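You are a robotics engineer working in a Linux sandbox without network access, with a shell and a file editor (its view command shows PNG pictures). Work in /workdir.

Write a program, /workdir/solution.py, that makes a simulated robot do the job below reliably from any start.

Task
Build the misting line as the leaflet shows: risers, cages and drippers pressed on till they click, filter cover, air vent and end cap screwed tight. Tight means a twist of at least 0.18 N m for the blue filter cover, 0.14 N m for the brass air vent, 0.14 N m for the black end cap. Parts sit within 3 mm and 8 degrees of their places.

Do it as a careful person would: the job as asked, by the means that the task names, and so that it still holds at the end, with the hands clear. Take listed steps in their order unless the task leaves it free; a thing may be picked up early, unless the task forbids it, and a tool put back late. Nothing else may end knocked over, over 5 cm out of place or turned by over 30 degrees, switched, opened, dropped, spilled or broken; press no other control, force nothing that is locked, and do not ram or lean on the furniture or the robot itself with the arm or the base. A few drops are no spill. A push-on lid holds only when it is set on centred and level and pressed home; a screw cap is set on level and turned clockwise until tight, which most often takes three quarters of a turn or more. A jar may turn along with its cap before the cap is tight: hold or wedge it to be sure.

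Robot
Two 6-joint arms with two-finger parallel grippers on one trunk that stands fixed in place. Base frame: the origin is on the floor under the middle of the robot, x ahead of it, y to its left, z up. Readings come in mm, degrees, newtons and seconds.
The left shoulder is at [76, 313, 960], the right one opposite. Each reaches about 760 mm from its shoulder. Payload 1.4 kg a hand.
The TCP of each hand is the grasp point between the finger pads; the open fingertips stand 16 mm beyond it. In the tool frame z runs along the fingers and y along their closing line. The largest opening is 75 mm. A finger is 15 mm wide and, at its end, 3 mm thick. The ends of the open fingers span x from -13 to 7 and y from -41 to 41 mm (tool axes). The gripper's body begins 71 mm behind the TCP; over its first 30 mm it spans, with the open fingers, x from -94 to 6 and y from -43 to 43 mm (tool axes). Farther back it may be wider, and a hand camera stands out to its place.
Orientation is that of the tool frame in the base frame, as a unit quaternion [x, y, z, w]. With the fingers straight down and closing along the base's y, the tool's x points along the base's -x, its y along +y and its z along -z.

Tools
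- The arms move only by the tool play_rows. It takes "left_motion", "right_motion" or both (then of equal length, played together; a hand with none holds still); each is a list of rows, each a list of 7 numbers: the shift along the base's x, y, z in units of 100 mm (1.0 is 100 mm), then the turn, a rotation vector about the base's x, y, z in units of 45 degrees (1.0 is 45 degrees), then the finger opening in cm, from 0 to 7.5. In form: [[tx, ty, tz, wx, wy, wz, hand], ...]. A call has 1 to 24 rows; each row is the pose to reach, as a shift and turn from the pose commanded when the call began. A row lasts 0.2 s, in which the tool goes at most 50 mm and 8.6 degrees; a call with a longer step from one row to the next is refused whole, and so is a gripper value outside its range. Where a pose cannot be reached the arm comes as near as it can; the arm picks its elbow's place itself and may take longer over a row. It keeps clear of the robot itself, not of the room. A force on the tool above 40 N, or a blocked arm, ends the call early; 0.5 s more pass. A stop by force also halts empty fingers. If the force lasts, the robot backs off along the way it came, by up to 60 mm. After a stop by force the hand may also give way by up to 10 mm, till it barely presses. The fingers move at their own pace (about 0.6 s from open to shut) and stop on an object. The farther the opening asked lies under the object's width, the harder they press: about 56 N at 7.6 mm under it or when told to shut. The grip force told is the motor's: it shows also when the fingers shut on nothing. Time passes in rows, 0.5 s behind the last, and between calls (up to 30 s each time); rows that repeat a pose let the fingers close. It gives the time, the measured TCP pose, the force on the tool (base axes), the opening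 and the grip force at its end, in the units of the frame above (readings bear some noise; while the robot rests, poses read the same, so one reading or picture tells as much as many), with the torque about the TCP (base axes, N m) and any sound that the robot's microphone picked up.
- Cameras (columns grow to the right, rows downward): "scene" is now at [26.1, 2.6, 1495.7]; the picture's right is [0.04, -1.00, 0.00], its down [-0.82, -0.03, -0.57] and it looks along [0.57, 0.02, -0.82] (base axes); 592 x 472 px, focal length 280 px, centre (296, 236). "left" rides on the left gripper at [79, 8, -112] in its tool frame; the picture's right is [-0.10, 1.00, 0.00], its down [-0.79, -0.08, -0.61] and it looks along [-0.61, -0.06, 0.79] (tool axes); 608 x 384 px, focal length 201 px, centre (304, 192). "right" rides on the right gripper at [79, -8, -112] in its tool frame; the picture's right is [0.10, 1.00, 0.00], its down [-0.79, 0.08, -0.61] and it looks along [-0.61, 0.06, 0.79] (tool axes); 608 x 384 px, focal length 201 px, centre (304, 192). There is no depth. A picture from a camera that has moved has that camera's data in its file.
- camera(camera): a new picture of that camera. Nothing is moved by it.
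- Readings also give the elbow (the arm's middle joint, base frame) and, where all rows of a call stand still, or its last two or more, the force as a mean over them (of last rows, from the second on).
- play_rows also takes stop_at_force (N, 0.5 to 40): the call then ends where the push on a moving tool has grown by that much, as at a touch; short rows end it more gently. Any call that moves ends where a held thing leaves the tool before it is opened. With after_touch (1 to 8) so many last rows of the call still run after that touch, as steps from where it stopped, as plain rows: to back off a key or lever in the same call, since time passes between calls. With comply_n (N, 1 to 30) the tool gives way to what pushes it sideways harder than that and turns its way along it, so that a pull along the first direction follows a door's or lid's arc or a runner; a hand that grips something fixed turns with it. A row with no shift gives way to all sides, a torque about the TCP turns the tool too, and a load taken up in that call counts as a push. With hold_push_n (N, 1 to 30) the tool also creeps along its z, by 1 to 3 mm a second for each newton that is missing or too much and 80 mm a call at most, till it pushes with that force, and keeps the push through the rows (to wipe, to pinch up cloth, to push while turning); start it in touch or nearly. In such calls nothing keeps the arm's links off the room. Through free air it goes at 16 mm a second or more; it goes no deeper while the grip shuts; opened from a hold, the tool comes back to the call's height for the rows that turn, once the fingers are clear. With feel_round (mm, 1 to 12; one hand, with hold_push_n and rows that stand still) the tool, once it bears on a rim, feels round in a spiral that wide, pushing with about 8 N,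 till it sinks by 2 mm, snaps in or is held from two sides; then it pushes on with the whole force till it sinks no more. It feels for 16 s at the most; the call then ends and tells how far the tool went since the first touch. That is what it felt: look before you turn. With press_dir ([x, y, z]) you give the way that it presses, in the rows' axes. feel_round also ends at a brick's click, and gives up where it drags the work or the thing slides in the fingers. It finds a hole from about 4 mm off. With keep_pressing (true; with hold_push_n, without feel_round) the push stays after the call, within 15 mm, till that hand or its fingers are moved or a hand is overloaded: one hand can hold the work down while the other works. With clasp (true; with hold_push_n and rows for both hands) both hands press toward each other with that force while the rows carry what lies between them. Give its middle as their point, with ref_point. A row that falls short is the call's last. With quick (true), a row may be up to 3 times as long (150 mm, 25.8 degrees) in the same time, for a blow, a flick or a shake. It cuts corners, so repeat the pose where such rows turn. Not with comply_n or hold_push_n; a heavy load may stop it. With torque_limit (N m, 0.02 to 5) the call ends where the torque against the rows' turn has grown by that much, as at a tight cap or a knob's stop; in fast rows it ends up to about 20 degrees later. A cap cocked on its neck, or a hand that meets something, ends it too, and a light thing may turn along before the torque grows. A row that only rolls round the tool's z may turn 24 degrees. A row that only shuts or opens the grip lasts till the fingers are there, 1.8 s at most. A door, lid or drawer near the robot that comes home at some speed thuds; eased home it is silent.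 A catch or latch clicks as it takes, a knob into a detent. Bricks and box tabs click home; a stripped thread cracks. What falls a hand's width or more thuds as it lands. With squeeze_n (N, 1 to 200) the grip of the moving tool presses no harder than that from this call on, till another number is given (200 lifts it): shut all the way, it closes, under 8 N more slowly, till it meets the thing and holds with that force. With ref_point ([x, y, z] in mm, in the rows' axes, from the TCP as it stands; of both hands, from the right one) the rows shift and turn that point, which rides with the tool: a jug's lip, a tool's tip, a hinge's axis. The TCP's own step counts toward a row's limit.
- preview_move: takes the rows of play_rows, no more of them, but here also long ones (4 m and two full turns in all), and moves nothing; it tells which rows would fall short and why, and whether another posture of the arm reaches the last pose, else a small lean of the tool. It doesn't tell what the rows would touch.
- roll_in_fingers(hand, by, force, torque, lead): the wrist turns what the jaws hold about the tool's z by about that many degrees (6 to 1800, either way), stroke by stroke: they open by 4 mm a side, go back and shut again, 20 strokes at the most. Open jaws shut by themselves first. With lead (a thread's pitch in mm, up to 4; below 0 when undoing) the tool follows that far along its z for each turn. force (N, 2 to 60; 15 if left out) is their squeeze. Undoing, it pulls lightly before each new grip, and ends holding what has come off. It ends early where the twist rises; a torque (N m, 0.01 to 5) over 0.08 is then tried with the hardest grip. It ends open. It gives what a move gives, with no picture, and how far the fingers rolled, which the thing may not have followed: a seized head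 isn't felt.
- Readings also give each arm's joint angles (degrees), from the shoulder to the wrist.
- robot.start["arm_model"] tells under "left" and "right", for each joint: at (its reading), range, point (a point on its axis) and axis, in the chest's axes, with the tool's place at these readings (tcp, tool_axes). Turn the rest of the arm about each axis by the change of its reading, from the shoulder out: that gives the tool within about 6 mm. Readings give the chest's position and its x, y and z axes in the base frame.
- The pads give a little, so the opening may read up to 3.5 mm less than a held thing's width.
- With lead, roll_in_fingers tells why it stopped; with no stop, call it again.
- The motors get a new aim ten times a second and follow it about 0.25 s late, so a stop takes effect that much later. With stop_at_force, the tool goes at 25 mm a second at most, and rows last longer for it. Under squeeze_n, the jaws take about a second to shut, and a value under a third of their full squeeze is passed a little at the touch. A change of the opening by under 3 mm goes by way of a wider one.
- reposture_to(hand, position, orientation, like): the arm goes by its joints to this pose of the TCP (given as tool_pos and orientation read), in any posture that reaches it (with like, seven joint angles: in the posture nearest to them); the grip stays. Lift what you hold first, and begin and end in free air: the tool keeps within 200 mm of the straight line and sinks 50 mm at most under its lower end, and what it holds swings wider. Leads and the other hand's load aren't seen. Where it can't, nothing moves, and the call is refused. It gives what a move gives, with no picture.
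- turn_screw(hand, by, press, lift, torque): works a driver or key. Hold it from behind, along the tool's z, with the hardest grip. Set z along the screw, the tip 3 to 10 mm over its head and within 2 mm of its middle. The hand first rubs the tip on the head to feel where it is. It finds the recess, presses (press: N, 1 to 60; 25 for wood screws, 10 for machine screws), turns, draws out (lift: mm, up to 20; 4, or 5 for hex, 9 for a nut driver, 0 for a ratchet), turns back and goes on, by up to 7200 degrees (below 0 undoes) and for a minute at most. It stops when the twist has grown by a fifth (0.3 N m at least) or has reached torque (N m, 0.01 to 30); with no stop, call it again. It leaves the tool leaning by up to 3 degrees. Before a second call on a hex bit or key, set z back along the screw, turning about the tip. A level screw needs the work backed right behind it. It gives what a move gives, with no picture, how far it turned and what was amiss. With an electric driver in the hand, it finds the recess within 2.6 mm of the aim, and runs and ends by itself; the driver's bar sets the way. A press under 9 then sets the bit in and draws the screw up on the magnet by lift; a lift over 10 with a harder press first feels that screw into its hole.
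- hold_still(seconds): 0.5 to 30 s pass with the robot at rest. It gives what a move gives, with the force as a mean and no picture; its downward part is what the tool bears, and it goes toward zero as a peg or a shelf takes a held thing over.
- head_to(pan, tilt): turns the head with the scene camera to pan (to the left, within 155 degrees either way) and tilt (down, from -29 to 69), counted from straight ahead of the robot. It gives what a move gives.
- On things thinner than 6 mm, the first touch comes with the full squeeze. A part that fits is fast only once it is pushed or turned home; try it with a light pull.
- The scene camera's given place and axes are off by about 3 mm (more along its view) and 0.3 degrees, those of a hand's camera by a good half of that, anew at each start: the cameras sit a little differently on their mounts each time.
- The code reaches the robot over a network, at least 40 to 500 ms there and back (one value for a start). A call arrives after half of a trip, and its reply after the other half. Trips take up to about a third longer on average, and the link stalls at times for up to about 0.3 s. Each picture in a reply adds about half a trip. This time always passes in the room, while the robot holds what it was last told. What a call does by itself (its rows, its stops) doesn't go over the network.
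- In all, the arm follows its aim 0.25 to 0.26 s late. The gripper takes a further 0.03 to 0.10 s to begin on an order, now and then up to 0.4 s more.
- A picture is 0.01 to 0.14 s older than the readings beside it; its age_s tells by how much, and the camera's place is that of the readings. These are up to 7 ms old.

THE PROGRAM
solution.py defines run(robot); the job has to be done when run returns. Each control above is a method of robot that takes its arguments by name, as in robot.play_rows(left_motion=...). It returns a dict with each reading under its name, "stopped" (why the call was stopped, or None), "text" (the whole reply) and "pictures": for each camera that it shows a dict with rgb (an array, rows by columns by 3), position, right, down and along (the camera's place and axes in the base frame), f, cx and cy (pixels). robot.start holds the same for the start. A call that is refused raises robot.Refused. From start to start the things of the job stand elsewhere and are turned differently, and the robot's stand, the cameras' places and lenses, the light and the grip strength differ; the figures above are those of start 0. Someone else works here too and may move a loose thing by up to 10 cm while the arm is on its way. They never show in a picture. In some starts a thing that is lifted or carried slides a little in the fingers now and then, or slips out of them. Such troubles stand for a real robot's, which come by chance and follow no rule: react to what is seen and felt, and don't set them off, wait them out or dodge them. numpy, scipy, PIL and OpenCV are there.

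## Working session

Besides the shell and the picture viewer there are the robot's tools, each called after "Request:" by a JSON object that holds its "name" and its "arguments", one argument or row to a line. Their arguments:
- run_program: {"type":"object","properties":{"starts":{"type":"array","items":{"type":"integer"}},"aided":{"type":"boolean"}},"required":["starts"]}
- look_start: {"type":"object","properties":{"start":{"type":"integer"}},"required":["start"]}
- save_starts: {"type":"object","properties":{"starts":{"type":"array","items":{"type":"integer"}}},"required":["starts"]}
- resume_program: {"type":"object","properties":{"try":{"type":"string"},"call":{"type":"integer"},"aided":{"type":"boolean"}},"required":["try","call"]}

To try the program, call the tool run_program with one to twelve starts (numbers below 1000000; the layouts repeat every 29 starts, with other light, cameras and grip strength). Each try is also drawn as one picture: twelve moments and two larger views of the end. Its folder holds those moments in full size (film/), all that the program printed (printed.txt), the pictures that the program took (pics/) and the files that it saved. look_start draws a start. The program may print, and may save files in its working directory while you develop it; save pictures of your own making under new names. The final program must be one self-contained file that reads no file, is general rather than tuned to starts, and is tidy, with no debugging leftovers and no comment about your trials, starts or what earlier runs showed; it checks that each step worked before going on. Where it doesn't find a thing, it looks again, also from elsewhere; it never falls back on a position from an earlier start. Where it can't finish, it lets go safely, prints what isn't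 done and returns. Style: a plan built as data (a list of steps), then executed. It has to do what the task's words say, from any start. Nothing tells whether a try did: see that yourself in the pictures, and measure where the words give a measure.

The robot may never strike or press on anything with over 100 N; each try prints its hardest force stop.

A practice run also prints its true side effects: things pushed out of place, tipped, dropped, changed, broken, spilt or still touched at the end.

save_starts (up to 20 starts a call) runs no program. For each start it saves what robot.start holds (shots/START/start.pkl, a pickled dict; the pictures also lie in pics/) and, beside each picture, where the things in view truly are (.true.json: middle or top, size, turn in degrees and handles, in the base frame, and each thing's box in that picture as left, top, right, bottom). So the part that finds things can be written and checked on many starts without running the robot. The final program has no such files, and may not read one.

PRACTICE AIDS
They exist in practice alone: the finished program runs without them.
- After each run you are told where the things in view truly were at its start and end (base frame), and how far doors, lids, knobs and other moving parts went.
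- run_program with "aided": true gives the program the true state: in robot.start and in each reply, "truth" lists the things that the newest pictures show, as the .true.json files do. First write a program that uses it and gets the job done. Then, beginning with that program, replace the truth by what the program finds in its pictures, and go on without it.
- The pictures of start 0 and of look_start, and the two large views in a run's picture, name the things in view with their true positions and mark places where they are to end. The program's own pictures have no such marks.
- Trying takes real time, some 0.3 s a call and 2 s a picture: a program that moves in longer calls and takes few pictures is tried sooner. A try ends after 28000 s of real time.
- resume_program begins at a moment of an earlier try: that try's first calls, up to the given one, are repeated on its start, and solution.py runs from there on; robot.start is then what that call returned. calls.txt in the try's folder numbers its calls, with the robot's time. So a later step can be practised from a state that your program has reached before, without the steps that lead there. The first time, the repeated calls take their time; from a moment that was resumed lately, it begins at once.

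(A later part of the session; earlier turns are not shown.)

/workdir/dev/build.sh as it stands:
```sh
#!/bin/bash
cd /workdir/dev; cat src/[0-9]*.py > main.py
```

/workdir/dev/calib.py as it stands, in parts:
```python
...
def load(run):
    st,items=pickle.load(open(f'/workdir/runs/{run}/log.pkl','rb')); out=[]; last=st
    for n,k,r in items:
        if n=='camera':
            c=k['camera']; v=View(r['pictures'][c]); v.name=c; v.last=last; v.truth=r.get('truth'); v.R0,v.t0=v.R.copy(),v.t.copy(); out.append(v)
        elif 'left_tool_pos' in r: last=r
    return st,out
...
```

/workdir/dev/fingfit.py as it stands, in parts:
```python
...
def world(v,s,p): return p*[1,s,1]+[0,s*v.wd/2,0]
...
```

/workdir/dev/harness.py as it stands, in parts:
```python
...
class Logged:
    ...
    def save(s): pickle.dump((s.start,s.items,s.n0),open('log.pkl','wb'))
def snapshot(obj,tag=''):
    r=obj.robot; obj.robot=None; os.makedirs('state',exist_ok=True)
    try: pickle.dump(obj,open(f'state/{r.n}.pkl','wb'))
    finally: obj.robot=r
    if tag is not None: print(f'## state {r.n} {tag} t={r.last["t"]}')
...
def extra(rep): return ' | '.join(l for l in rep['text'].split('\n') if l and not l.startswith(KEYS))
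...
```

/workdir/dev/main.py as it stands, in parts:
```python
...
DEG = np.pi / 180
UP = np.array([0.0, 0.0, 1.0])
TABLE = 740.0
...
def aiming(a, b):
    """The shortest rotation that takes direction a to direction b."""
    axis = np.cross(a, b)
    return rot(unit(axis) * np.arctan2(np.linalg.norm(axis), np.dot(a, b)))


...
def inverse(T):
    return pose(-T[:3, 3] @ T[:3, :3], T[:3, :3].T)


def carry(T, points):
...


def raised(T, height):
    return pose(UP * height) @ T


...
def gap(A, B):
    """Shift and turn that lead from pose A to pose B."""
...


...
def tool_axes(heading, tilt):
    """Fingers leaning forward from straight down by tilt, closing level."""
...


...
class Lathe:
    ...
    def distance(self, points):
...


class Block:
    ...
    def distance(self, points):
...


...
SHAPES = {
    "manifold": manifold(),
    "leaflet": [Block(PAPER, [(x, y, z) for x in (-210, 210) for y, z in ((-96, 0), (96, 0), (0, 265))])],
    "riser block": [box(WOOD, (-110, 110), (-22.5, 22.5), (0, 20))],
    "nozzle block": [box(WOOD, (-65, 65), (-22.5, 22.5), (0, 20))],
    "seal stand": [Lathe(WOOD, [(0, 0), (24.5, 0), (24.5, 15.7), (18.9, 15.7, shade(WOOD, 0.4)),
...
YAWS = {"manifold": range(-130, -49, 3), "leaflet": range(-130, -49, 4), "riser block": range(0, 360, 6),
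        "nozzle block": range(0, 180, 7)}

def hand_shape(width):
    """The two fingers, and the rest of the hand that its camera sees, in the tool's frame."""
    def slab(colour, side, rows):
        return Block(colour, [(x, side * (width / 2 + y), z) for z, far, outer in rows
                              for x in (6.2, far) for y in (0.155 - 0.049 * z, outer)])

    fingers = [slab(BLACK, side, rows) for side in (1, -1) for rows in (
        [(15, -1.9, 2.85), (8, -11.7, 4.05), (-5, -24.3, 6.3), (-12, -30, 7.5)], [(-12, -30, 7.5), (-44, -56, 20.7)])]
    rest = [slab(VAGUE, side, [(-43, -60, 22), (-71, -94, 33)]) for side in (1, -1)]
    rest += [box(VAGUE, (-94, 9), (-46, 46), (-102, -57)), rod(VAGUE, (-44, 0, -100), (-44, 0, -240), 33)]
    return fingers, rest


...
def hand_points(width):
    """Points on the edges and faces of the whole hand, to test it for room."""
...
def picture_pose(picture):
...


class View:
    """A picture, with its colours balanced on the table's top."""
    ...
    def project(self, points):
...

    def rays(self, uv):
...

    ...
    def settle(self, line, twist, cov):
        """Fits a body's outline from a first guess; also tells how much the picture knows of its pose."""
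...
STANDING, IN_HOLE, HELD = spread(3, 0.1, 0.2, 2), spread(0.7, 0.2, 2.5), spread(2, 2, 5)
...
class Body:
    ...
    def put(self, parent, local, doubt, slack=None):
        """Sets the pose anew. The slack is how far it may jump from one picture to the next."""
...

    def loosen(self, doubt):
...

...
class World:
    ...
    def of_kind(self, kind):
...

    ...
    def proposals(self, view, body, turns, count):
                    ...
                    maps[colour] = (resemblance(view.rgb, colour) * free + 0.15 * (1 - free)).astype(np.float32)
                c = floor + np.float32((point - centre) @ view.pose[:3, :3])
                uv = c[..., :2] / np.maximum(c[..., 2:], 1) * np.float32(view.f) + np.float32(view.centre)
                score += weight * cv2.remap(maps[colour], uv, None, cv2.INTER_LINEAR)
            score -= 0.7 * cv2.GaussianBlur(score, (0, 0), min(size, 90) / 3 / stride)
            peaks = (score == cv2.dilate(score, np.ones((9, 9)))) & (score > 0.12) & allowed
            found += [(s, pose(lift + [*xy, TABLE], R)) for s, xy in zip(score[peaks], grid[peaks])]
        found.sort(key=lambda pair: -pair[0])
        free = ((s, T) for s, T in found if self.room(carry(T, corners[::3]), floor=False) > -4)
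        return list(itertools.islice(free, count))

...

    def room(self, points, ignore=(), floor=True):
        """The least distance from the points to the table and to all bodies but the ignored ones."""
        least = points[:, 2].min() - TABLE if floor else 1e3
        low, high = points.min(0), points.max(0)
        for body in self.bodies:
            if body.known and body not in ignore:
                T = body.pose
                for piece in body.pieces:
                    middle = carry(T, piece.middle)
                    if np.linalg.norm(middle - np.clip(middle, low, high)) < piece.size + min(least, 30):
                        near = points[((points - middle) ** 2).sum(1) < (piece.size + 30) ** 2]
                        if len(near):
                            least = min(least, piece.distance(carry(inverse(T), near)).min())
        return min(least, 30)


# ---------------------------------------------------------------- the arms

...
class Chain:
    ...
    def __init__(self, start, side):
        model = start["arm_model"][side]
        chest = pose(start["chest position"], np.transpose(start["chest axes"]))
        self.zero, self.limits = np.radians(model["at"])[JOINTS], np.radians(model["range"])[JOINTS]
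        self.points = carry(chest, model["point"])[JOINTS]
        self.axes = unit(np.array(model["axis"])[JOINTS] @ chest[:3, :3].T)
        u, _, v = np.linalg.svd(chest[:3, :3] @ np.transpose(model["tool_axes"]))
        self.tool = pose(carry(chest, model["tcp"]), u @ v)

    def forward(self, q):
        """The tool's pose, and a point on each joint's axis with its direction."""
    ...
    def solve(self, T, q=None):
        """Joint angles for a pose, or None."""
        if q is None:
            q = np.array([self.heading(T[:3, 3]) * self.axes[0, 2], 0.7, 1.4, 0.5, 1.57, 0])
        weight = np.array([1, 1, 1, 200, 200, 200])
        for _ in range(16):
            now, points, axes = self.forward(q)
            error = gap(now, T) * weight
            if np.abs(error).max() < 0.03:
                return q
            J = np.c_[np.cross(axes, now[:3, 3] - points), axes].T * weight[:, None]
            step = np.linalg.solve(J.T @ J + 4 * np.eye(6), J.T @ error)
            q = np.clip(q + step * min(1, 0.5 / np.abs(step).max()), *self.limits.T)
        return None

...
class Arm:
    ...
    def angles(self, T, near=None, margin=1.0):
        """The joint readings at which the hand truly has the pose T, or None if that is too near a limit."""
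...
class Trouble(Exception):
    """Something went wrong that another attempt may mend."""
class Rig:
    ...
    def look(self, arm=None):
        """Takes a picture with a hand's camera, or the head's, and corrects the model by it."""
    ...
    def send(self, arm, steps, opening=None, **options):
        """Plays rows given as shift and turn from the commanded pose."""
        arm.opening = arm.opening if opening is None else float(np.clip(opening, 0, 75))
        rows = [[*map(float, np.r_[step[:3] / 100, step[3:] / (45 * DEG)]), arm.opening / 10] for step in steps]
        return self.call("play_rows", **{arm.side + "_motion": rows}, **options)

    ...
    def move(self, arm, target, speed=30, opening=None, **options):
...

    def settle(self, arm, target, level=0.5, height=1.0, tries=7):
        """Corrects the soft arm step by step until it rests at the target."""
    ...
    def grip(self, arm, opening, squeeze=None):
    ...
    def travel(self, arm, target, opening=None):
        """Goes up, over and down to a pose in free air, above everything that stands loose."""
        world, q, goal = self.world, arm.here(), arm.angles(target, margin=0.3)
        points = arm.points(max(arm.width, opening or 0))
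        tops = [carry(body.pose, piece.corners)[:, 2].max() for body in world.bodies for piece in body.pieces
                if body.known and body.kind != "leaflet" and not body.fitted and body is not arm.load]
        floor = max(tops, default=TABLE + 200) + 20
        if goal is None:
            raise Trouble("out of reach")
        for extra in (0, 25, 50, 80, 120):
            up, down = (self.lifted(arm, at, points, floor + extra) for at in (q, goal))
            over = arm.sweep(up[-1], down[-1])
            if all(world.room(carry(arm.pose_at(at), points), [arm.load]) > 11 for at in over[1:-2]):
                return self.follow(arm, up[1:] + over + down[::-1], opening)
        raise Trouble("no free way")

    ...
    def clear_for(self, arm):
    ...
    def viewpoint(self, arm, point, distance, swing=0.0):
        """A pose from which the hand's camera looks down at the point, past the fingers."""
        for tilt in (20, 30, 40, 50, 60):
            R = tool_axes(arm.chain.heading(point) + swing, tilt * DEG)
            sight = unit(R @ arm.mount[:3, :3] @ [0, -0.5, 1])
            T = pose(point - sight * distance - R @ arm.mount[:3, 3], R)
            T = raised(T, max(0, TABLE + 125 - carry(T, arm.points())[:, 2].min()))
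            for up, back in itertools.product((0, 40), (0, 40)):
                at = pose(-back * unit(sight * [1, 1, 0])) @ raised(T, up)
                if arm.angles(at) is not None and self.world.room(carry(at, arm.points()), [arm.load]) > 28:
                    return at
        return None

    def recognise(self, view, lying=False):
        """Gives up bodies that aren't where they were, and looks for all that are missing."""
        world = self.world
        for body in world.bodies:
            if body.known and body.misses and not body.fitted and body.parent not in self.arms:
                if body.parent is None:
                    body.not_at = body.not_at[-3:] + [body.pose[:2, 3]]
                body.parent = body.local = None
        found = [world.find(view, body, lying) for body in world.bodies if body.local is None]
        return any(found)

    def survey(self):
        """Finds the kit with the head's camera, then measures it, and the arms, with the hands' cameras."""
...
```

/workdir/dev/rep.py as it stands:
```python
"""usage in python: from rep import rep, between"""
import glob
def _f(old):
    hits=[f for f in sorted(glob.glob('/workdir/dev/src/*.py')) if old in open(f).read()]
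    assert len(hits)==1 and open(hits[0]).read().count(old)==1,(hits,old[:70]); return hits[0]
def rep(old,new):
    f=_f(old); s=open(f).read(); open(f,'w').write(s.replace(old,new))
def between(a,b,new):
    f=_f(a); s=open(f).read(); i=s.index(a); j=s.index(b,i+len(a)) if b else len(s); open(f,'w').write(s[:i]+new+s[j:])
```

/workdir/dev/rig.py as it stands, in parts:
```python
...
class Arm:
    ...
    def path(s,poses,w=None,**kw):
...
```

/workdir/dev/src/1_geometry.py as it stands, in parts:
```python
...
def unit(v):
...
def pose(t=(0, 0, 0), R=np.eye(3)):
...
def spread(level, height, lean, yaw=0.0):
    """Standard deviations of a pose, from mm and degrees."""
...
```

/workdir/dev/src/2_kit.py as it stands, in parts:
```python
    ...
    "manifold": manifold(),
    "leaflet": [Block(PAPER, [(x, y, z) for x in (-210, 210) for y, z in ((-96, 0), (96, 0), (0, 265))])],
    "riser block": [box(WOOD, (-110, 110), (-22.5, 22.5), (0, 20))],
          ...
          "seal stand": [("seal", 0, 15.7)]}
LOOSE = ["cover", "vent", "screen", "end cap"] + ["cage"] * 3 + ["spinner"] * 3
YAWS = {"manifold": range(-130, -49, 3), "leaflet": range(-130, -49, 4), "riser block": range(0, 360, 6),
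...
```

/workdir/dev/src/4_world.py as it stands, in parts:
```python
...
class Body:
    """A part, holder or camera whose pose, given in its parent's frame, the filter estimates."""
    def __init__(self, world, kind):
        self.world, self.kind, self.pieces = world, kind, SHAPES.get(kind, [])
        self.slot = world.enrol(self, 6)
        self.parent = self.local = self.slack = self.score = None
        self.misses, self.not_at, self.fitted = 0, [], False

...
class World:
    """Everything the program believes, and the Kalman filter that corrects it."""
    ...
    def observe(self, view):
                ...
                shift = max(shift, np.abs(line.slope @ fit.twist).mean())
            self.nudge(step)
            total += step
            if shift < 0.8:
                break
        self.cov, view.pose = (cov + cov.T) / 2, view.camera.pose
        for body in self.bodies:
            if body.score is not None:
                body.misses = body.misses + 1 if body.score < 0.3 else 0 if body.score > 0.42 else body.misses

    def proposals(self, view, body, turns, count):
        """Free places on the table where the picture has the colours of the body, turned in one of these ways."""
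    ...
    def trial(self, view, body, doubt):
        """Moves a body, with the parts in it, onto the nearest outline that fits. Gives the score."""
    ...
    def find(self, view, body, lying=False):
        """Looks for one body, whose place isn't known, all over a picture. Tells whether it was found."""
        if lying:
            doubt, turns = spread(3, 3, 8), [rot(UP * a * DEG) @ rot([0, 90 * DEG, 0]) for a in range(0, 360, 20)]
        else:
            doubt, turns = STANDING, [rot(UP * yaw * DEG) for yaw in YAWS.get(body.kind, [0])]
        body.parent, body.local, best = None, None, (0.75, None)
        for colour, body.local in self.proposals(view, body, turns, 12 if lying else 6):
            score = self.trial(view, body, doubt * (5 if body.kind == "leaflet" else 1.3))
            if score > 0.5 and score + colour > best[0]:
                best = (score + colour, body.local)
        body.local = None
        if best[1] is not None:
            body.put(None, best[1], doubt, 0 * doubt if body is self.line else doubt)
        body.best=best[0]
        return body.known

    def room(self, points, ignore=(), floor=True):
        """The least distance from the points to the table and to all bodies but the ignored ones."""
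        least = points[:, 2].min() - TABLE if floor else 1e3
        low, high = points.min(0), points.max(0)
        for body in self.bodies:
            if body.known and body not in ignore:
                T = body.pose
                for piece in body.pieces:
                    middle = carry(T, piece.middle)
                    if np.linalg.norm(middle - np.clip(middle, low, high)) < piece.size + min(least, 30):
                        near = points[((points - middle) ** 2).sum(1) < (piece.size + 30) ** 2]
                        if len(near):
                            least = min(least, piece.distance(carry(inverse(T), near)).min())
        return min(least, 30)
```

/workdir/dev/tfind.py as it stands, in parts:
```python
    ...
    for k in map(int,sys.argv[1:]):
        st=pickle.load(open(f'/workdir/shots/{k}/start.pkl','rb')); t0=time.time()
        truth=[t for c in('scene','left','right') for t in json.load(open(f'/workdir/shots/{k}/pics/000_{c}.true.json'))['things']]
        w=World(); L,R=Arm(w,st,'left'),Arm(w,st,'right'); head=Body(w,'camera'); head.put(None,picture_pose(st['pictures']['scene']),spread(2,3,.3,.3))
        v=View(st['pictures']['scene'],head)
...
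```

View /workdir/tmp/a.png

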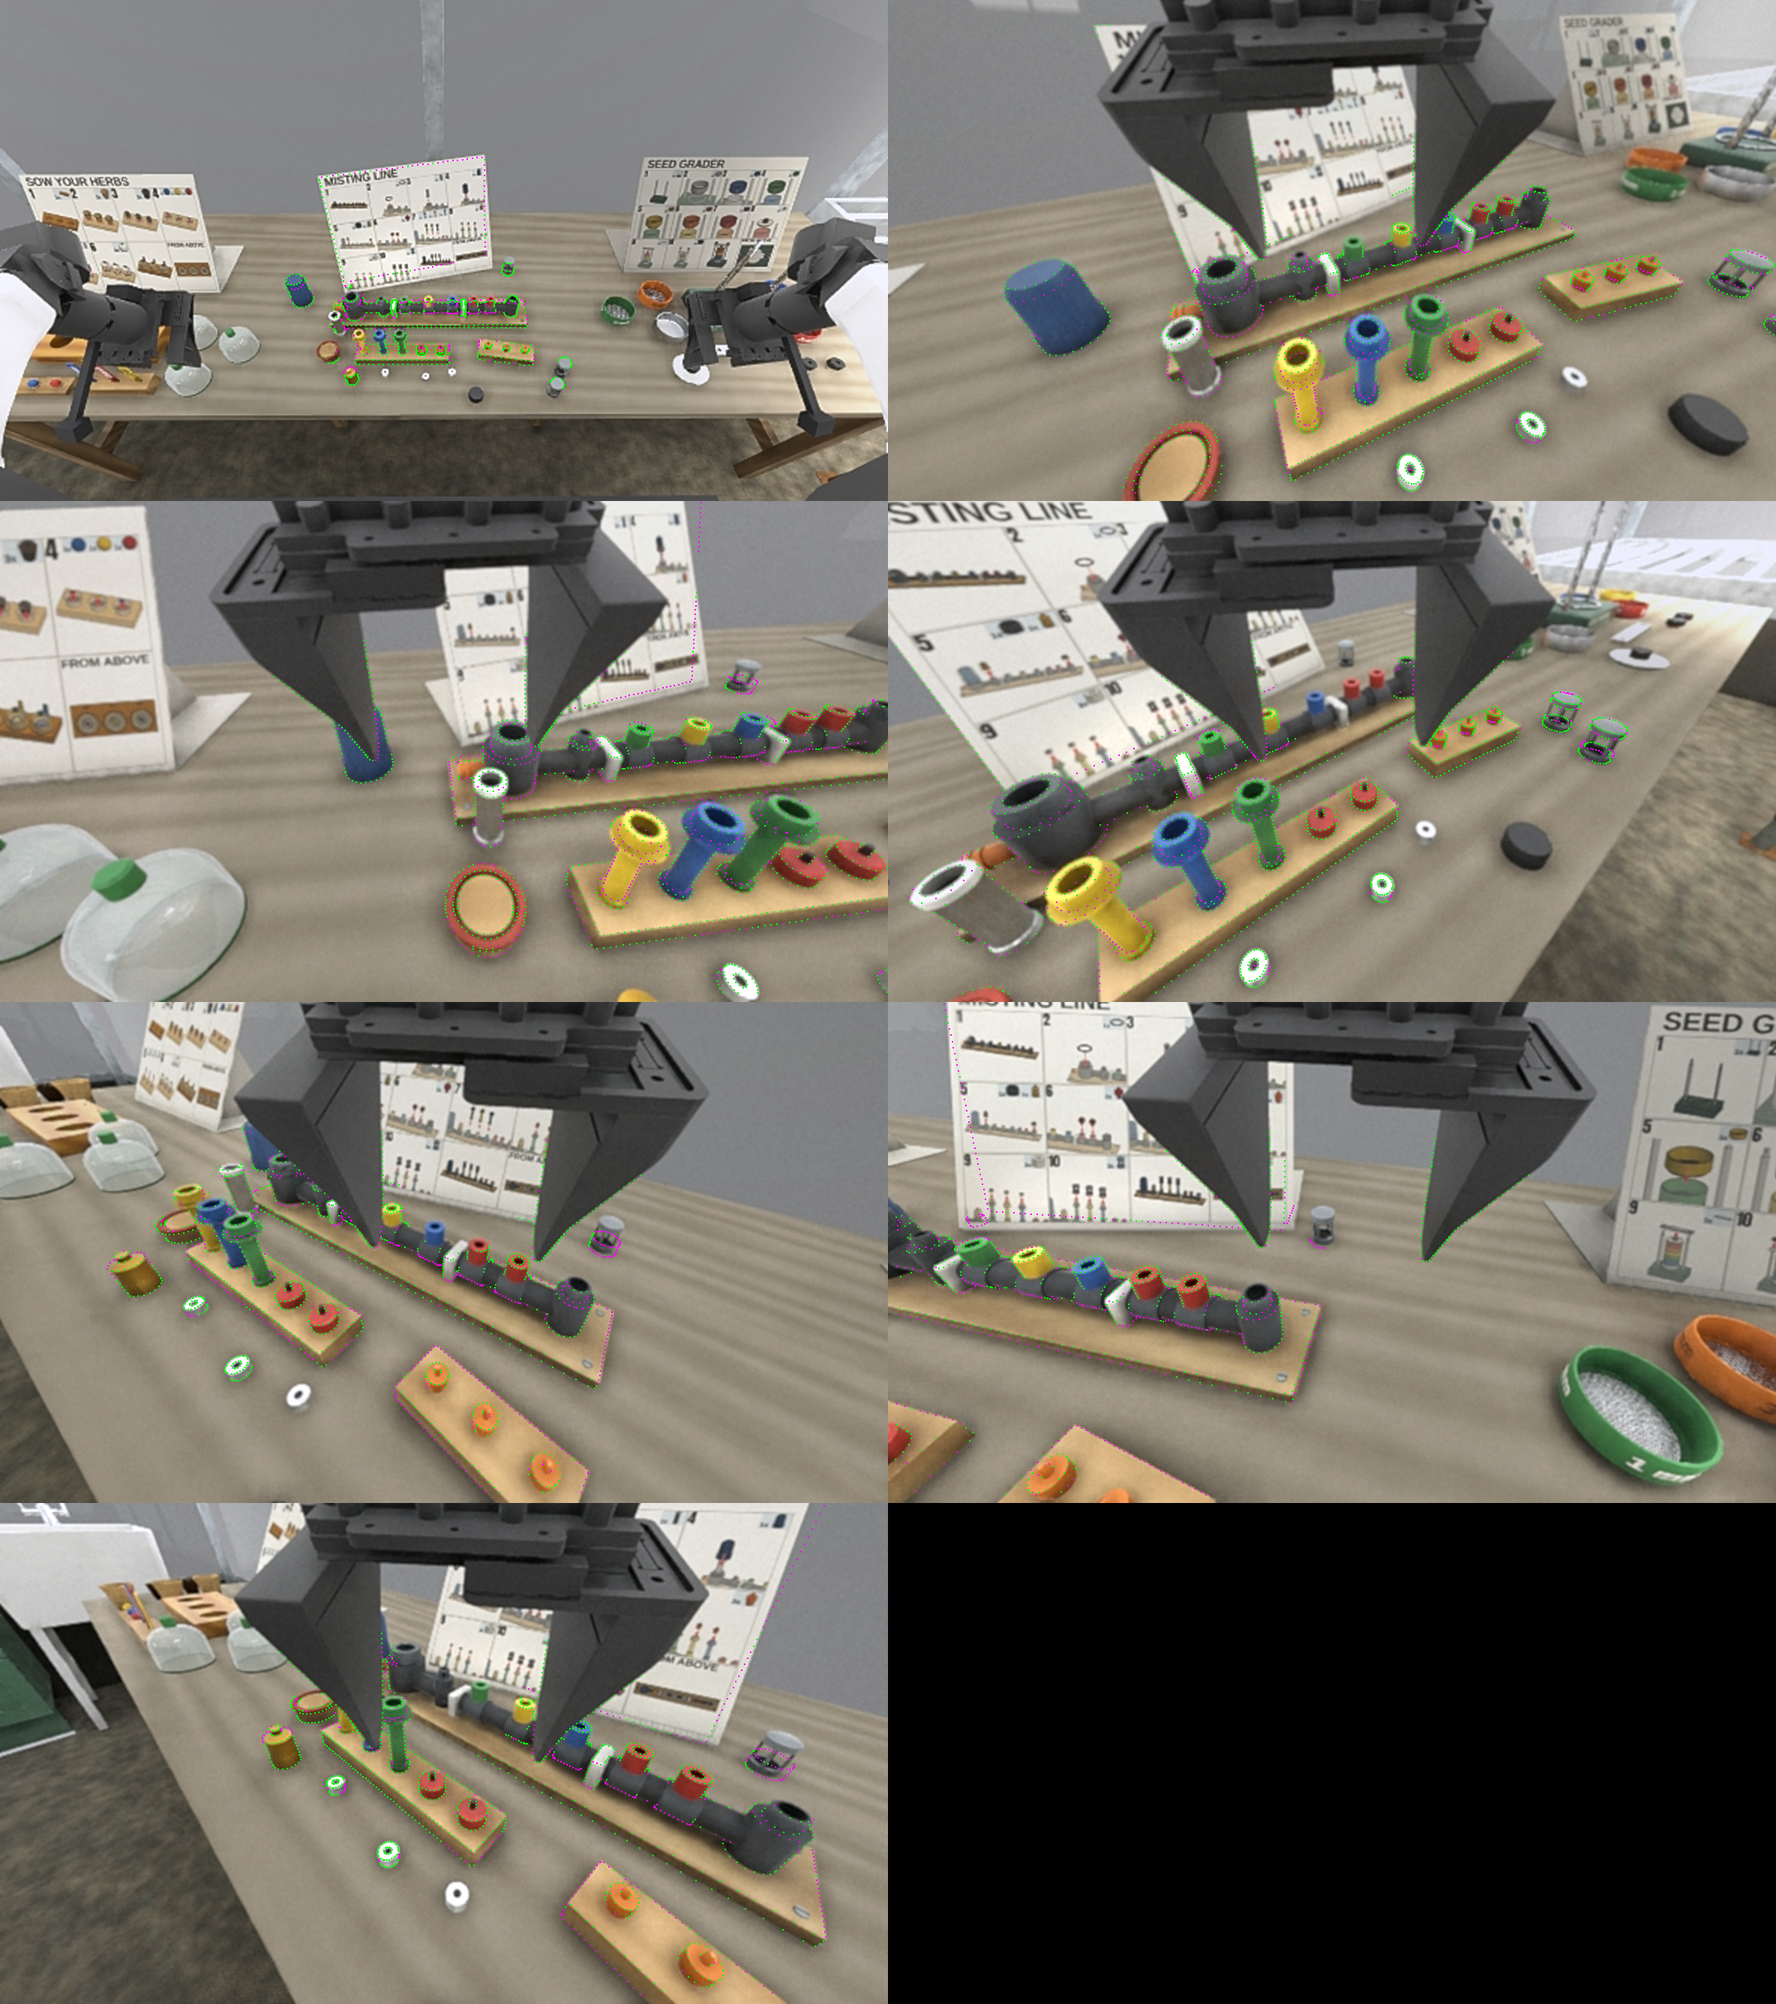

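```bash
cd /workdir/dev; cat > tleaf.py <<'E'
from harness import *
from tfind import *
for k in (1,5,6,8,14,12,18,20):
    st=pickle.load(open(f'/workdir/shots/{k}/start.pkl','rb'))
    w=World(); head=Body(w,'camera'); head.put(None,picture_pose(st['pictures']['scene']),spread(2,3,.3,.3)); v=View(st['pictures']['scene'],head)
    m=((v.rgb.min(2)>170)&(v.rgb[...,0]-v.rgb[...,2]>5)).astype(np.uint8); m=cv2.morphologyEx(m,cv2.MORPH_CLOSE,np.ones((3,3)))
    n,l,s,c=cv2.connectedComponentsWithStats(m); u=v.project(np.array([[820,30,860.]]))[0][0]
    i=min((i for i in range(1,n) if s[i,4]>2000),key=lambda i:np.linalg.norm(c[i]-u))
    h=cv2.convexHull(np.argwhere(l==i)[:,::-1].astype(np.int32)); q=cv2.approxPolyN(h,4)[0].astype(float); q=q[np.argsort(q[:,1])]
    q=np.vstack([q[:2][np.argsort(q[:2,0])],q[2:][np.argsort(q[2:,0])]]); r=v.rays(q); e=v.pose[:3,3]
    P=e+r*((np.array([1005,1005,740,740])-e[2])/r[:,2])[:,None]; mid=P[2:].mean(0); ax=unit(P[3]-P[2]); ay=np.cross(UP,ax)
    print(k,[((p-mid)@ax).round() for p in P],[((p-mid)@ay).round() for p in P],mid.round(),np.degrees(np.arctan2(ax[1],ax[0])).round(),[(t['centre'],t['yaw'],t['size']) for c in('scene','left','right') for t in json.load(open(f'/workdir/shots/{k}/pics/000_{c}.true.json'))['things'] if t['name']=='leaflet'][:1])
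E
python3 tleaf.py; python3 ../tmp/sheet.py ../tmp/a.png 2 1.3 - ../runs/005_start22/pics/0{08,11}_left.png
```

```text
1 [-210.0, 210.0, -211.0, 211.0] [141.0, 151.0, 0.0, 0.0] [697.  89. 740.] -95.0 []
5 [-210.0, 209.0, -209.0, 209.0] [143.0, 144.0, 0.0, 0.0] [766.  37. 740.] -97.0 []
6 [-209.0, 209.0, -212.0, 212.0] [144.0, 146.0, -0.0, -0.0] [745. -39. 740.] -76.0 []
8 [99.0, 120.0, -154.0, 154.0] [-6.0, 212.0, -0.0, -0.0] [698. 825. 740.] -89.0 []
14 [-213.0, 209.0, -211.0, 211.0] [148.0, 148.0, 0.0, -0.0] [741. -52. 740.] -100.0 []
12 [-210.0, 212.0, -208.0, 208.0] [141.0, 146.0, 0.0, 0.0] [709.  -3. 740.] -87.0 []
18 [-224.0, 198.0, -228.0, 228.0] [149.0, 147.0, -0.0, 0.0] [750. 127. 740.] -104.0 []
20 [-205.0, 209.0, -210.0, 210.0] [140.0, 140.0, -0.0, -0.0] [706.  47. 740.] -97.0 []Traceback (most recent call last):
  File "/workdir/dev/../tmp/sheet.py", line 19, in <module>
    sheet(a[5:],a[1],int(a[2]),float(a[3]),box)
    ~~~~~^^^^^^^^^^^^^^^^^^^^^^^^^^^^^^^^^^^^^^
  File "/workdir/dev/../tmp/sheet.py", line 6, in sheet
    im=Image.open(f).convert('RGB')
       ~~~~~~~~~~^^^
    fp = builtins.open(filename, "rb")
FileNotFoundError: [Errno 2] No such file or directory: '../runs/005_start22/pics/008_left.png'
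```

```bash
cd /workdir/dev; python3 - <<'E'
from rep import *
rep("((-96, 0), (96, 0), (0, 265))","((-96, 0), (97, 0), (49, 265))")
rep('LOOSE = ["cover", "vent", "screen", "end cap"] + ["cage"] * 3 + ["spinner"] * 3','LOOSE = ["cover", "vent", "screen"] + ["cage"] * 3 + ["end cap"] + ["spinner"] * 3')
between('''        body.parent, body.local, best = None, None, (0.75''','''    def room(self''','''        before, body.parent, body.local = (body.parent, body.local), None, None
        best = (0.9 if body.kind in YAWS else 1.22 if view.camera.parent else 1.12, None)
        for colour, body.local in self.proposals(view, body, turns, 12 if lying else 6):
            score = self.trial(view, body, doubt * (3 if body.kind == "leaflet" else 1.3))
            if score > 0.5 and score + colour > best[0]:
                best = (score + colour, body.local)
        body.parent, body.local = before
        if best[1] is not None and not (body.known and np.linalg.norm(gap(body.pose, best[1])[:3]) < 5):
            body.put(None, best[1], doubt, 0 * doubt if body is self.line else doubt)
        body.sure = best[1] is not None and (body.kind in YAWS or view.camera.parent is not None)
        body.best=best[0]
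        return best[1] is not None

''')
rep('''whose place isn't known, all over''','''whose place isn't sure, all over''')
rep('self.misses, self.not_at, self.fitted = 0, [], False','self.misses, self.not_at, self.sure, self.fitted = 0, [], True, False')
rep('''                if body.parent is None:
                    body.not_at = body.not_at[-3:] + [body.pose[:2, 3]]
''','''                if not body.sure:
                    body.not_at = body.not_at[-3:] + [body.pose[:2, 3]]
''')
rep("if body.known and body.misses and not body.fitted and body.parent not in self.arms:","if body.known and body.misses and not body.fitted and body.parent not in self.arms and body is not world.line:")
rep("for body in world.bodies if body.local is None]","for body in world.bodies if body.local is None or not body.sure]")
rep("arm.opening = arm.opening if opening is None else float(np.clip(opening, 0, 75))","arm.opening = float(np.clip(arm.opening if opening is None else opening, 0, 75))")
rep("body.misses + 1 if body.score < 0.3 else 0 if body.score > 0.42 else body.misses","body.misses + 1 if body.score < (0.3 if body.sure else 0.45) else 0")
E
./build.sh; python3 tsurvey.py 007_start19; python3 tsurvey.py 007_start4
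```

```text
4 scene 0.0s 7.8s  
    new [('manifold', 630, 228, 1.26), ('leaflet', 826, 87, 1.22), ('riser block', 513, 96, 1.49), ('nozzle block', 511, -127, 1.37), ('seal stand', 534, 278, 1.26), ('cover', 658, 325, 1.61), ('vent', 404, 212, 1.2), ('screen', 440, 325, 1.57), ('cage', 536, -289, 1.41), ('cage', 621, -265, 1.35), ('cage', 721, -306, 1.26), ('end cap', 425, -101, 1.38)] missing ['spinner', 'spinner', 'spinner']
6 left 0.5s 2.1s man72 lea95 ris83 noz61 sea77 cov84 cag76 cag81 cag77 end77 yel57 blu74 gre69 dri94 dri92 noz78 noz81 noz82 sea79 
    new [('spinner', 403, 32, 1.59), ('spinner', 438, 90, 1.54), ('spinner', 460, -22, 1.33)] missing []
8 left 0.3s 0.3s man68 lea94 ris82 sea80 cov86 cag74 spi82 yel50 blu76 gre77 dri83 dri87 sea82 
    new [] missing []
10 left 0.4s 0.5s man72 lea97 ris87 noz72 sea70 cov78 cag83 end81 spi90 spi81 spi70 yel62 blu73 gre68 dri91 dri92 noz83 noz84 noz86 sea83 
    new [] missing []
13 right 0.5s 0.4s man76 lea91 ris70 noz75 sea89 cov82 ven63 scr73 cag62 cag70 spi90 spi79 spi82 yel74 blu78 gre70 dri91 dri90 noz86 noz90 noz88 sea69 
    new [] missing []
15 right 0.3s 0.0s man71 lea91 ris66 noz47 cag84 cag62 cag77 dri87 noz75 noz77 noz80 
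    new [] missing []
17 right 0.4s 0.0s man70 lea97 ris82 noz69 sea82 ven62 scr67 cag73 spi86 spi87 spi79 blu82 gre75 dri88 dri93 noz85 noz86 noz84 sea77 
    new [] missing []
4 scene 0.0s 8.0s  
    new [('manifold', 630, 228, 1.25), ('leaflet', 849, 86, 1.23), ('riser block', 504, 98, 1.48), ('nozzle block', 508, -148, 1.38), ('seal stand', 509, 275, 1.28), ('cover', 685, 382, 1.66), ('vent', 440, 210, 1.18), ('screen', 576, 260, 1.3), ('cage', 461, -274, 1.44), ('cage', 409, -247, 1.4), ('cage', 795, -186, 1.36), ('end cap', 396, -72, 1.5)] missing ['spinner', 'spinner', 'spinner']
6 left 0.5s 2.5s man70 lea89 ris86 noz78 sea90 cov87 scr63 cag74 cag62 end74 yel47 blu70 gre71 dri88 dri90 noz78 noz78 noz78 sea71 
    new [('spinner', 455, 135, 1.52), ('spinner', 444, 41, 1.48), ('spinner', 455, -19, 1.37)] missing []
8 left 0.4s 0.8s man68 lea97 ris76 sea79 cov93 scr67 cag70 spi87 spi77 yel44 blu73 gre65 dri80 dri89 sea80 
    new [] missing []
10 left 0.4s 0.5s man65 lea96 ris89 noz89 scr67 cag72 cag63 end76 spi79 spi84 spi74 yel57 blu71 gre71 dri90 dri92 noz74 noz82 noz75 sea85 
    new [] missing []
13 right 0.5s 0.4s man67 lea84 ris65 noz48 sea86 cov83 ven66 scr71 cag75 spi76 spi90 spi77 yel58 blu79 gre68 dri92 dri87 noz78 noz80 noz86 sea69 
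    new [] missing []
15 right 0.2s 0.4s man63 lea95 ris54 noz38 cag83 dri84 noz76 
    new [] missing []
17 right 0.3s 0.5s man71 lea97 ris86 noz49 sea90 ven66 cag68 spi77 spi86 spi89 yel65 blu74 gre71 dri90 dri90 noz86 noz86 sea72 
    new [] missing []
```

```bash
cd /workdir/dev; python3 - <<'E'
from rep import *
between('    def room(self',None,'''    def room(self, points, ignore=(), floor=True):
        """Each point's distance, up to 30, from the table and from all bodies but the ignored ones."""
        least = np.minimum(points[:, 2] - TABLE, 30) if floor else np.full(len(points), 30.0)
        low, high = points.min(0), points.max(0)
        for body in self.bodies:
            if body.known and body not in ignore:
                T = body.pose
                for piece in body.pieces:
                    middle, reach = carry(T, piece.middle), (piece.size + 30) ** 2
                    if ((middle - np.clip(middle, low, high)) ** 2).sum() < reach:
                        near = np.flatnonzero(((points - middle) ** 2).sum(1) < reach)
                        if len(near):
                            least[near] = np.minimum(least[near], piece.distance(carry(inverse(T), points[near])))
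        return least


''')
rep("floor=False) > -4","floor=False).min() > -4")
rep("[arm.load]) > 11","[arm.load]).min() > 11")
rep("[arm.load]) > 28","[arm.load]).min() > 28")
rep('''        weight = np.array([1, 1, 1, 200, 200, 200])
''','''        if np.linalg.norm(carry(T @ inverse(self.tool), self.points[3]) - self.points[1]) > self.span + 110:
            return None
        weight = np.array([1, 1, 1, 200, 200, 200])
''')
rep('''        self.tool = pose(carry(chest, model["tcp"]), u @ v)
''','''        self.tool = pose(carry(chest, model["tcp"]), u @ v)
        self.span = np.linalg.norm(np.diff(self.points[1:4], axis=0), axis=1).sum()
''')
rep('''def hand_shape(width):''','''# How each part is held: the height on it of the pinch between the fingertips, and its width there.
GRIPS = {"seal": (1.5, 54.3), "screen": (60, 25), "cover": (48, 50), "end cap": (7, 33.4), "vent": (17, 26.8),
         "dripper": (20, 23.7), "green riser": (83, 21.5), "yellow riser": (83, 21.5), "blue riser": (83, 21.5),
         "nozzle": (15.2, 16.2), "spinner": (5.2, 15.3), "cage": (33, 29.4)}
PINCH = np.array([2.5, 0, 13])      # in the tool's frame


def height_of(kind):
    return max(piece.corners[:, 2].max() for piece in SHAPES[kind])


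def hand_shape(width):''')
E
cat > src/7_handling.py <<'E'
# ---------------------------------------------------------------- picking and placing

Way = namedtuple("Way", "cost arm tilt start end")      # the hand's headings at both ends of a carry
SWINGS = np.radians([0, 12, -12, 25, -25, 40, -40, 55, -55, 70, -70, 90, -90])
TILTS = np.radians([35, 40, 30, 45, 25, 50, 55, 20, 60, 65, 70])


def holding(kind, foot, heading, tilt):
    """The tool's pose when it holds a part that stands upright with its foot there."""
    R = tool_axes(heading, tilt)
    return pose(foot + UP * GRIPS[kind][0] - R @ PINCH, R)


class Handler(Rig):
    """Picks parts up and brings them to places."""

    def ease(self, arm, T, width, ignore, rise=40):
        """How awkward it is to come straight down to a pose: 0 at best, None if it can't be done."""
        q = arm.angles(T)
        top = None if q is None else arm.angles(raised(T, rise), q)
        if top is None:
            return None
        points, share = hand_points(round(width)), 1.5
        need = np.minimum(0.2 + 0.12 * np.linalg.norm(points - PINCH - points * [0, 1, 0], axis=1), 11)
        for height in (0, 12, 30, 55, 85):
            share = min(share, (self.world.room(carry(raised(T, height), points), ignore) / need).min())
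            if share < 0.5:
                return None
        return 1.5 - share + max(0.0, 40 - min(q[2], top[2]) / DEG) / 50

    def stance(self, arm, part, foot, tilt, gape, rise=40):
        """The cost and the heading of the best way to hold the part at a place, or None."""
        best = None
        for swing in SWINGS:
            heading, cost = arm.chain.heading(foot) + swing, 0.25 * abs(swing)
            if best and cost > best[0]:
                break
            awkward = self.ease(arm, holding(part.kind, foot, heading, tilt), GRIPS[part.kind][1] + gape, [part], rise)
            if awkward is not None and (not best or cost + awkward < best[0]):
                best = (cost + awkward, heading)
        return best

    def way(self, part, source, ending, arms=None):
        """The best Way to carry a part; ending(arm, tilt) gives the cost and the heading at the far end."""
        best = None
        for tilt, arm in itertools.product(TILTS, arms or self.arms):
            cost = 0.6 * abs(tilt - TILTS[0])
            if best and cost > best.cost:
                continue
            end = ending(arm, tilt)
            start = end and self.stance(arm, part, source, tilt, 13)
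            if start and (not best or cost + start[0] + end[0] < best.cost):
                best = Way(cost + start[0] + end[0], arm, tilt, start[1], end[1])
        return best

    def pick(self, part, way):
        arm, (pinch, width) = way.arm, GRIPS[part.kind]

        def target(height=0.0):
            return raised(holding(part.kind, part.pose[:3, 3], way.start, way.tilt), height)

        self.clear_for(arm)
        above = height_of(part.kind) - pinch + 22
        self.travel(arm, target(above + 6), width + 13)
        planned = part.pose[:3, 3]
        self.look(arm)
        if (part.score or 0) < 0.42 or np.linalg.norm(part.pose[:3, 3] - planned) > 8:
            raise Trouble(f"the {part.kind} isn't where it was")
        self.settle(arm, target(above), 1.5, 5)
        self.move(arm, target(7), 12)
        self.settle(arm, target(1), 1.0, 1.5)
        self.look(arm)
        if (part.score or 0) < 0.42:
            self.move(arm, target(above))
            raise Trouble(f"the {part.kind} isn't between the fingers")
        self.settle(arm, target(), 0.8, 0.9)
        local, holder = inverse(arm.pose) @ part.pose, part.parent
        local = pose(local[:3, 3], aiming(local[:3, 2], unit(local[:3, 2] * [1, 0, 1])) @ local[:3, :3])
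        local[1, 3] = 0
        reply = self.grip(arm, 0, 200)
        print('  grip', part.kind, arm.width, reply[arm.side+'_gripper_force'], gap(arm.pose, target())[:3], part.score)
        part.put(arm, self.about_pinch(part, local), spread(0.7, 0.6, 1.5), HELD)
        arm.load = part
        if holder:
            holder.loosen(spread(1.5, 0, 0, 1))
        self.move(arm, raised(arm.pose, 24 if holder else 18), 8)
        before = part.local
        self.look(arm)
        print('  lifted', part.score, arm.width, gap(before, part.local) * [1, 1, 1, 57, 57, 57])

    @staticmethod
    def about_pinch(part, local):
        return local

    @staticmethod
    def bringing(arm, foot, heading):
        """The tool's pose that sets what it holds upright with its foot there."""
        local = arm.load.local
        R = tool_axes(heading, 0)
        R = aiming(R @ local[:3, 2], UP) @ R
        return pose(foot - R @ local[:3, 3], R)

    def approach(self, arm, host, mouth, heading, clear=0):
        """Brings the held part right over a mouth, given in the frame of its host."""
        def target(height):
            return self.bringing(arm, carry(host.pose, mouth) + UP * height, heading)

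        self.travel(arm, target(clear + 24))
        self.look(arm)
        print('  over', arm.load.score, host.score)
        self.move(arm, target(clear + 9), 10)
        self.settle(arm, target(clear + 4), 0.8, 1.5)
        self.look(arm)
        print('  near', arm.load.score, host.score, gap(arm.pose, target(clear + 4)) * [1, 1, 1, 57, 57, 57])
        self.settle(arm, target(clear + 3), 0.4, 1.5)

    def release(self, arm, gape=9):
        self.grip(arm, GRIPS[arm.load.kind][1] + gape, 200)
        arm.load = None


E
./build.sh
cat > exp.py <<'E'
from harness import *
from main import *
def rel(g,arm,host,at,tag,rep=None):
    p=arm.load if arm.load else None
    T=inverse(host.pose)@p.pose
    print(f'  [{g.robot.n}] {tag}: foot',(T[:3,3]-at).round(2),'lean',np.degrees(T[:2,2]).round(1),'w',arm.width,'F',arm.force,'T',arm.torque,*([f'sc {p.score or 0:.2f} {host.score or 0:.2f}'] if rep is None else [f't={rep["t"]}',rep['stopped'],extra(rep)]))
def fetch(g,part,host,mouth,seat,clear=0):
    foot=carry(host.pose,seat); t0=time.time()
    way=g.way(part,part.pose[:3,3],lambda arm,tilt:g.stance(arm,part,foot,tilt,9))
    print(part.kind,way.arm.side,round(way.cost,2),np.degrees(way[2:]),f'{time.time()-t0:.1f}s')
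    g.pick(part,way); g.approach(way.arm,host,mouth,way.end,clear); rel(g,way.arm,host,seat,'ready'); snapshot(g,part.kind+' ready')
    return way.arm
def push(g,arm,n,rows=10,**kw):
    return g.send(arm,[np.zeros(6)]*rows,hold_push_n=n,press_dir=[0,0,-1],**kw)
def leave(g,arm,host,seat,doubt=spread(1,3,2)):
    p=arm.load; T=inverse(host.pose)@p.pose; g.release(arm); p.put(host,pose([seat[0],seat[1],T[2,3]],T[:3,:3]),doubt); p.fitted=True
    g.move(arm,raised(arm.pose,height_of(p.kind)-GRIPS[p.kind][0]+25),12); g.look(arm)
    print(f'  [{g.robot.n}] left',p.kind,p.score,p.local[:3,3],np.degrees(p.local[:2,2])); snapshot(g,p.kind+' done')
E
cat > ../solution.py <<'E'
import sys; sys.path.insert(0,'/workdir/dev')
from exp import *
def run(robot):
    r=Logged(robot); g=Handler(r); w=g.world; M=w.line
    try:
        g.survey(); snapshot(g,'survey')
        for kind,mouth,seat in(('seal',72,55),('screen',72,40)):
            p=w.of_kind(kind)[0]; seat=[0,0,seat]
            a=fetch(g,p,M,[0,0,mouth],seat)
            for n in (3,6):
                rel(g,a,M,seat,'push',push(g,a,n,15)); g.look(a); rel(g,a,M,seat,'seen')
            leave(g,a,M,seat)
        a=fetch(g,w.of_kind('cover')[0],M,[0,0,72],[0,0,59],30)
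    except Exception: traceback.print_exc(file=sys.stdout)
    r.save()
E
```

```text
(no output)
```

Request:
{"name": "run_program", "arguments": {
  "starts": [6]
}}

```text
start 6: the program ran to its end; ended at 96 s after 51 calls; force stops 1, the hardest at 49 N; side effects: none; picture: runs/008_start6/film.png
truly, at the start (base frame, mm): orange nozzle middle [490.0, -109.0, 768.0], turned -71.0 degrees; white spinner middle [445.0, 76.0, 745.0], turned -121.0 degrees; orange nozzle middle [504.0, -149.0, 768.0], turned -71.0 degrees; white spinner middle [405.0, 146.0, 745.0], turned -112.0 degrees; orange nozzle middle [517.0, -190.0, 768.0], turned -71.0 degrees; white spinner middle [463.0, 28.0, 745.0], turned -55.0 degrees; filter screen middle [525.0, 232.0, 775.0], turned -82.0 degrees; rubber seal middle [421.0, 232.0, 758.0], turned -93.0 degrees; green riser middle [537.0, 71.0, 790.0], turned -84.0 degrees; grey cage middle [430.0, -251.0, 761.0], turned -85.0 degrees; yellow riser middle [528.0, 160.0, 790.0], turned -84.0 degrees; grey cage middle [590.0, -237.0, 761.0], turned -92.0 degrees; blue riser middle [533.0, 116.0, 790.0], turned -84.0 degrees; grey cage middle [660.0, -304.0, 761.0], turned -71.0 degrees; red dripper middle [542.0, 26.0, 764.0], turned -84.0 degrees; red dripper middle [546.0, -19.0, 764.0], turned -84.0 degrees
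truly, at the end (base frame, mm): orange nozzle middle [490.0, -109.0, 768.0], turned -71.0 degrees; white spinner middle [445.0, 76.0, 745.0], turned -121.0 degrees; orange nozzle middle [504.0, -149.0, 768.0], turned -71.0 degrees; white spinner middle [405.0, 146.0, 745.0], turned -112.0 degrees; orange nozzle middle [517.0, -190.0, 768.0], turned -71.0 degrees; white spinner middle [463.0, 28.0, 745.0], turned -55.0 degrees; filter screen middle [525.0, 232.0, 775.0], turned -82.0 degrees; rubber seal middle [625.0, 230.0, 797.0], turned -127.0 degrees; green riser middle [537.0, 71.0, 790.0], turned -84.0 degrees; grey cage middle [430.0, -251.0, 761.0], turned -85.0 degrees; yellow riser middle [528.0, 160.0, 790.0], turned -84.0 degrees; grey cage middle [590.0, -237.0, 761.0], turned -92.0 degrees; blue riser middle [533.0, 116.0, 790.0], turned -84.0 degrees; grey cage middle [660.0, -304.0, 761.0], turned -71.0 degrees; red dripper middle [542.0, 26.0, 764.0], turned -84.0 degrees; red dripper middle [546.0, -19.0, 764.0], turned -84.0 degrees
## state 17 survey t=43.1
seal left 1.28 [50.   29.52 -7.17] 1.3s
  grip seal 52.4 53.1 [-0.11  0.59  0.11] 0.5719751696953077
  lifted 0.5179168040149857 52.4 [-0.9  -0.12  0.37 -0.13  0.35  0.15]
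  over 0.5602341444481056 0.6640493789551408
  near 0.4885275130180561 0.6309030675409664 [ 0.45  0.8  -1.27 -0.01 -0.16  0.31]
  [43] ready: foot [ 0.29 -0.4  19.13] lean [0. 0.] w 52.4 F [-2.5  1.1  0.9] T [ 0.02 -0.03 -0.01] sc 0.49 0.63
## state 43 seal ready t=81.4
  [44] push: foot [-0.15  3.2   3.16] lean [-0.2 -0.6] w 52.4 F [-3.8 -0.3  5.4] T [-0.04  0.05 -0.03] t=85.1 None 
  [45] seen: foot [-0.28  1.91  4.28] lean [0.1 0.2] w 52.4 F [-3.8 -0.3  5.4] T [-0.04  0.05 -0.03] sc 0.47 0.63
  [46] push: foot [-0.59  2.01  3.73] lean [0.  0.1] w 52.4 F [-6.1 -0.5  6.4] T [-0.07  0.05 -0.06] t=89.5 None 
  [47] seen: foot [-0.33  1.99  4.18] lean [-0.   0.1] w 52.4 F [-6.1 -0.5  6.4] T [-0.07  0.05 -0.06] sc 0.47 0.63
  [50] left seal 0.37536788984850594 [ 0.    0.   59.18] [-0.03  0.12]
## state 50 seal done t=93.4
screen left 0.05 [40.   -8.25 -7.16] 0.1s
Traceback (most recent call last):
  File "solution.py", line 9, in run
    a=fetch(g,p,M,[0,0,mouth],seat)
  File "/workdir/dev/exp.py", line 11, in fetch
    g.pick(part,way); g.approach(way.arm,host,mouth,way.end,clear); rel(g,way.arm,host,seat,'ready'); snapshot(g,part.kind+' ready')
    ~~~~~~^^^^^^^^^^
  File "/workdir/dev/main.py", line 1148, in pick
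    self.travel(arm, target(above + 6), width + 13)
    ~~~~~~~~~~~^^^^^^^^^^^^^^^^^^^^^^^^^^^^^^^^^^^^
  File "/workdir/dev/main.py", line 1013, in travel
    return self.follow(arm, up[1:] + over + down[::-1], opening)
           ~~~~~~~~~~~^^^^^^^^^^^^^^^^^^^^^^^^^^^^^^^^^^^^^^^^^^
  File "/workdir/dev/main.py", line 979, in follow
    raise Trouble(f"the {arm.side} arm was stopped: {reply['stopped']}")
main.Trouble: the left arm was stopped: stopped in row 5 (left hand): the force on the tool passed its limit at 49 N (the readings are from after the stop); the commanded pose is now the measured one
```

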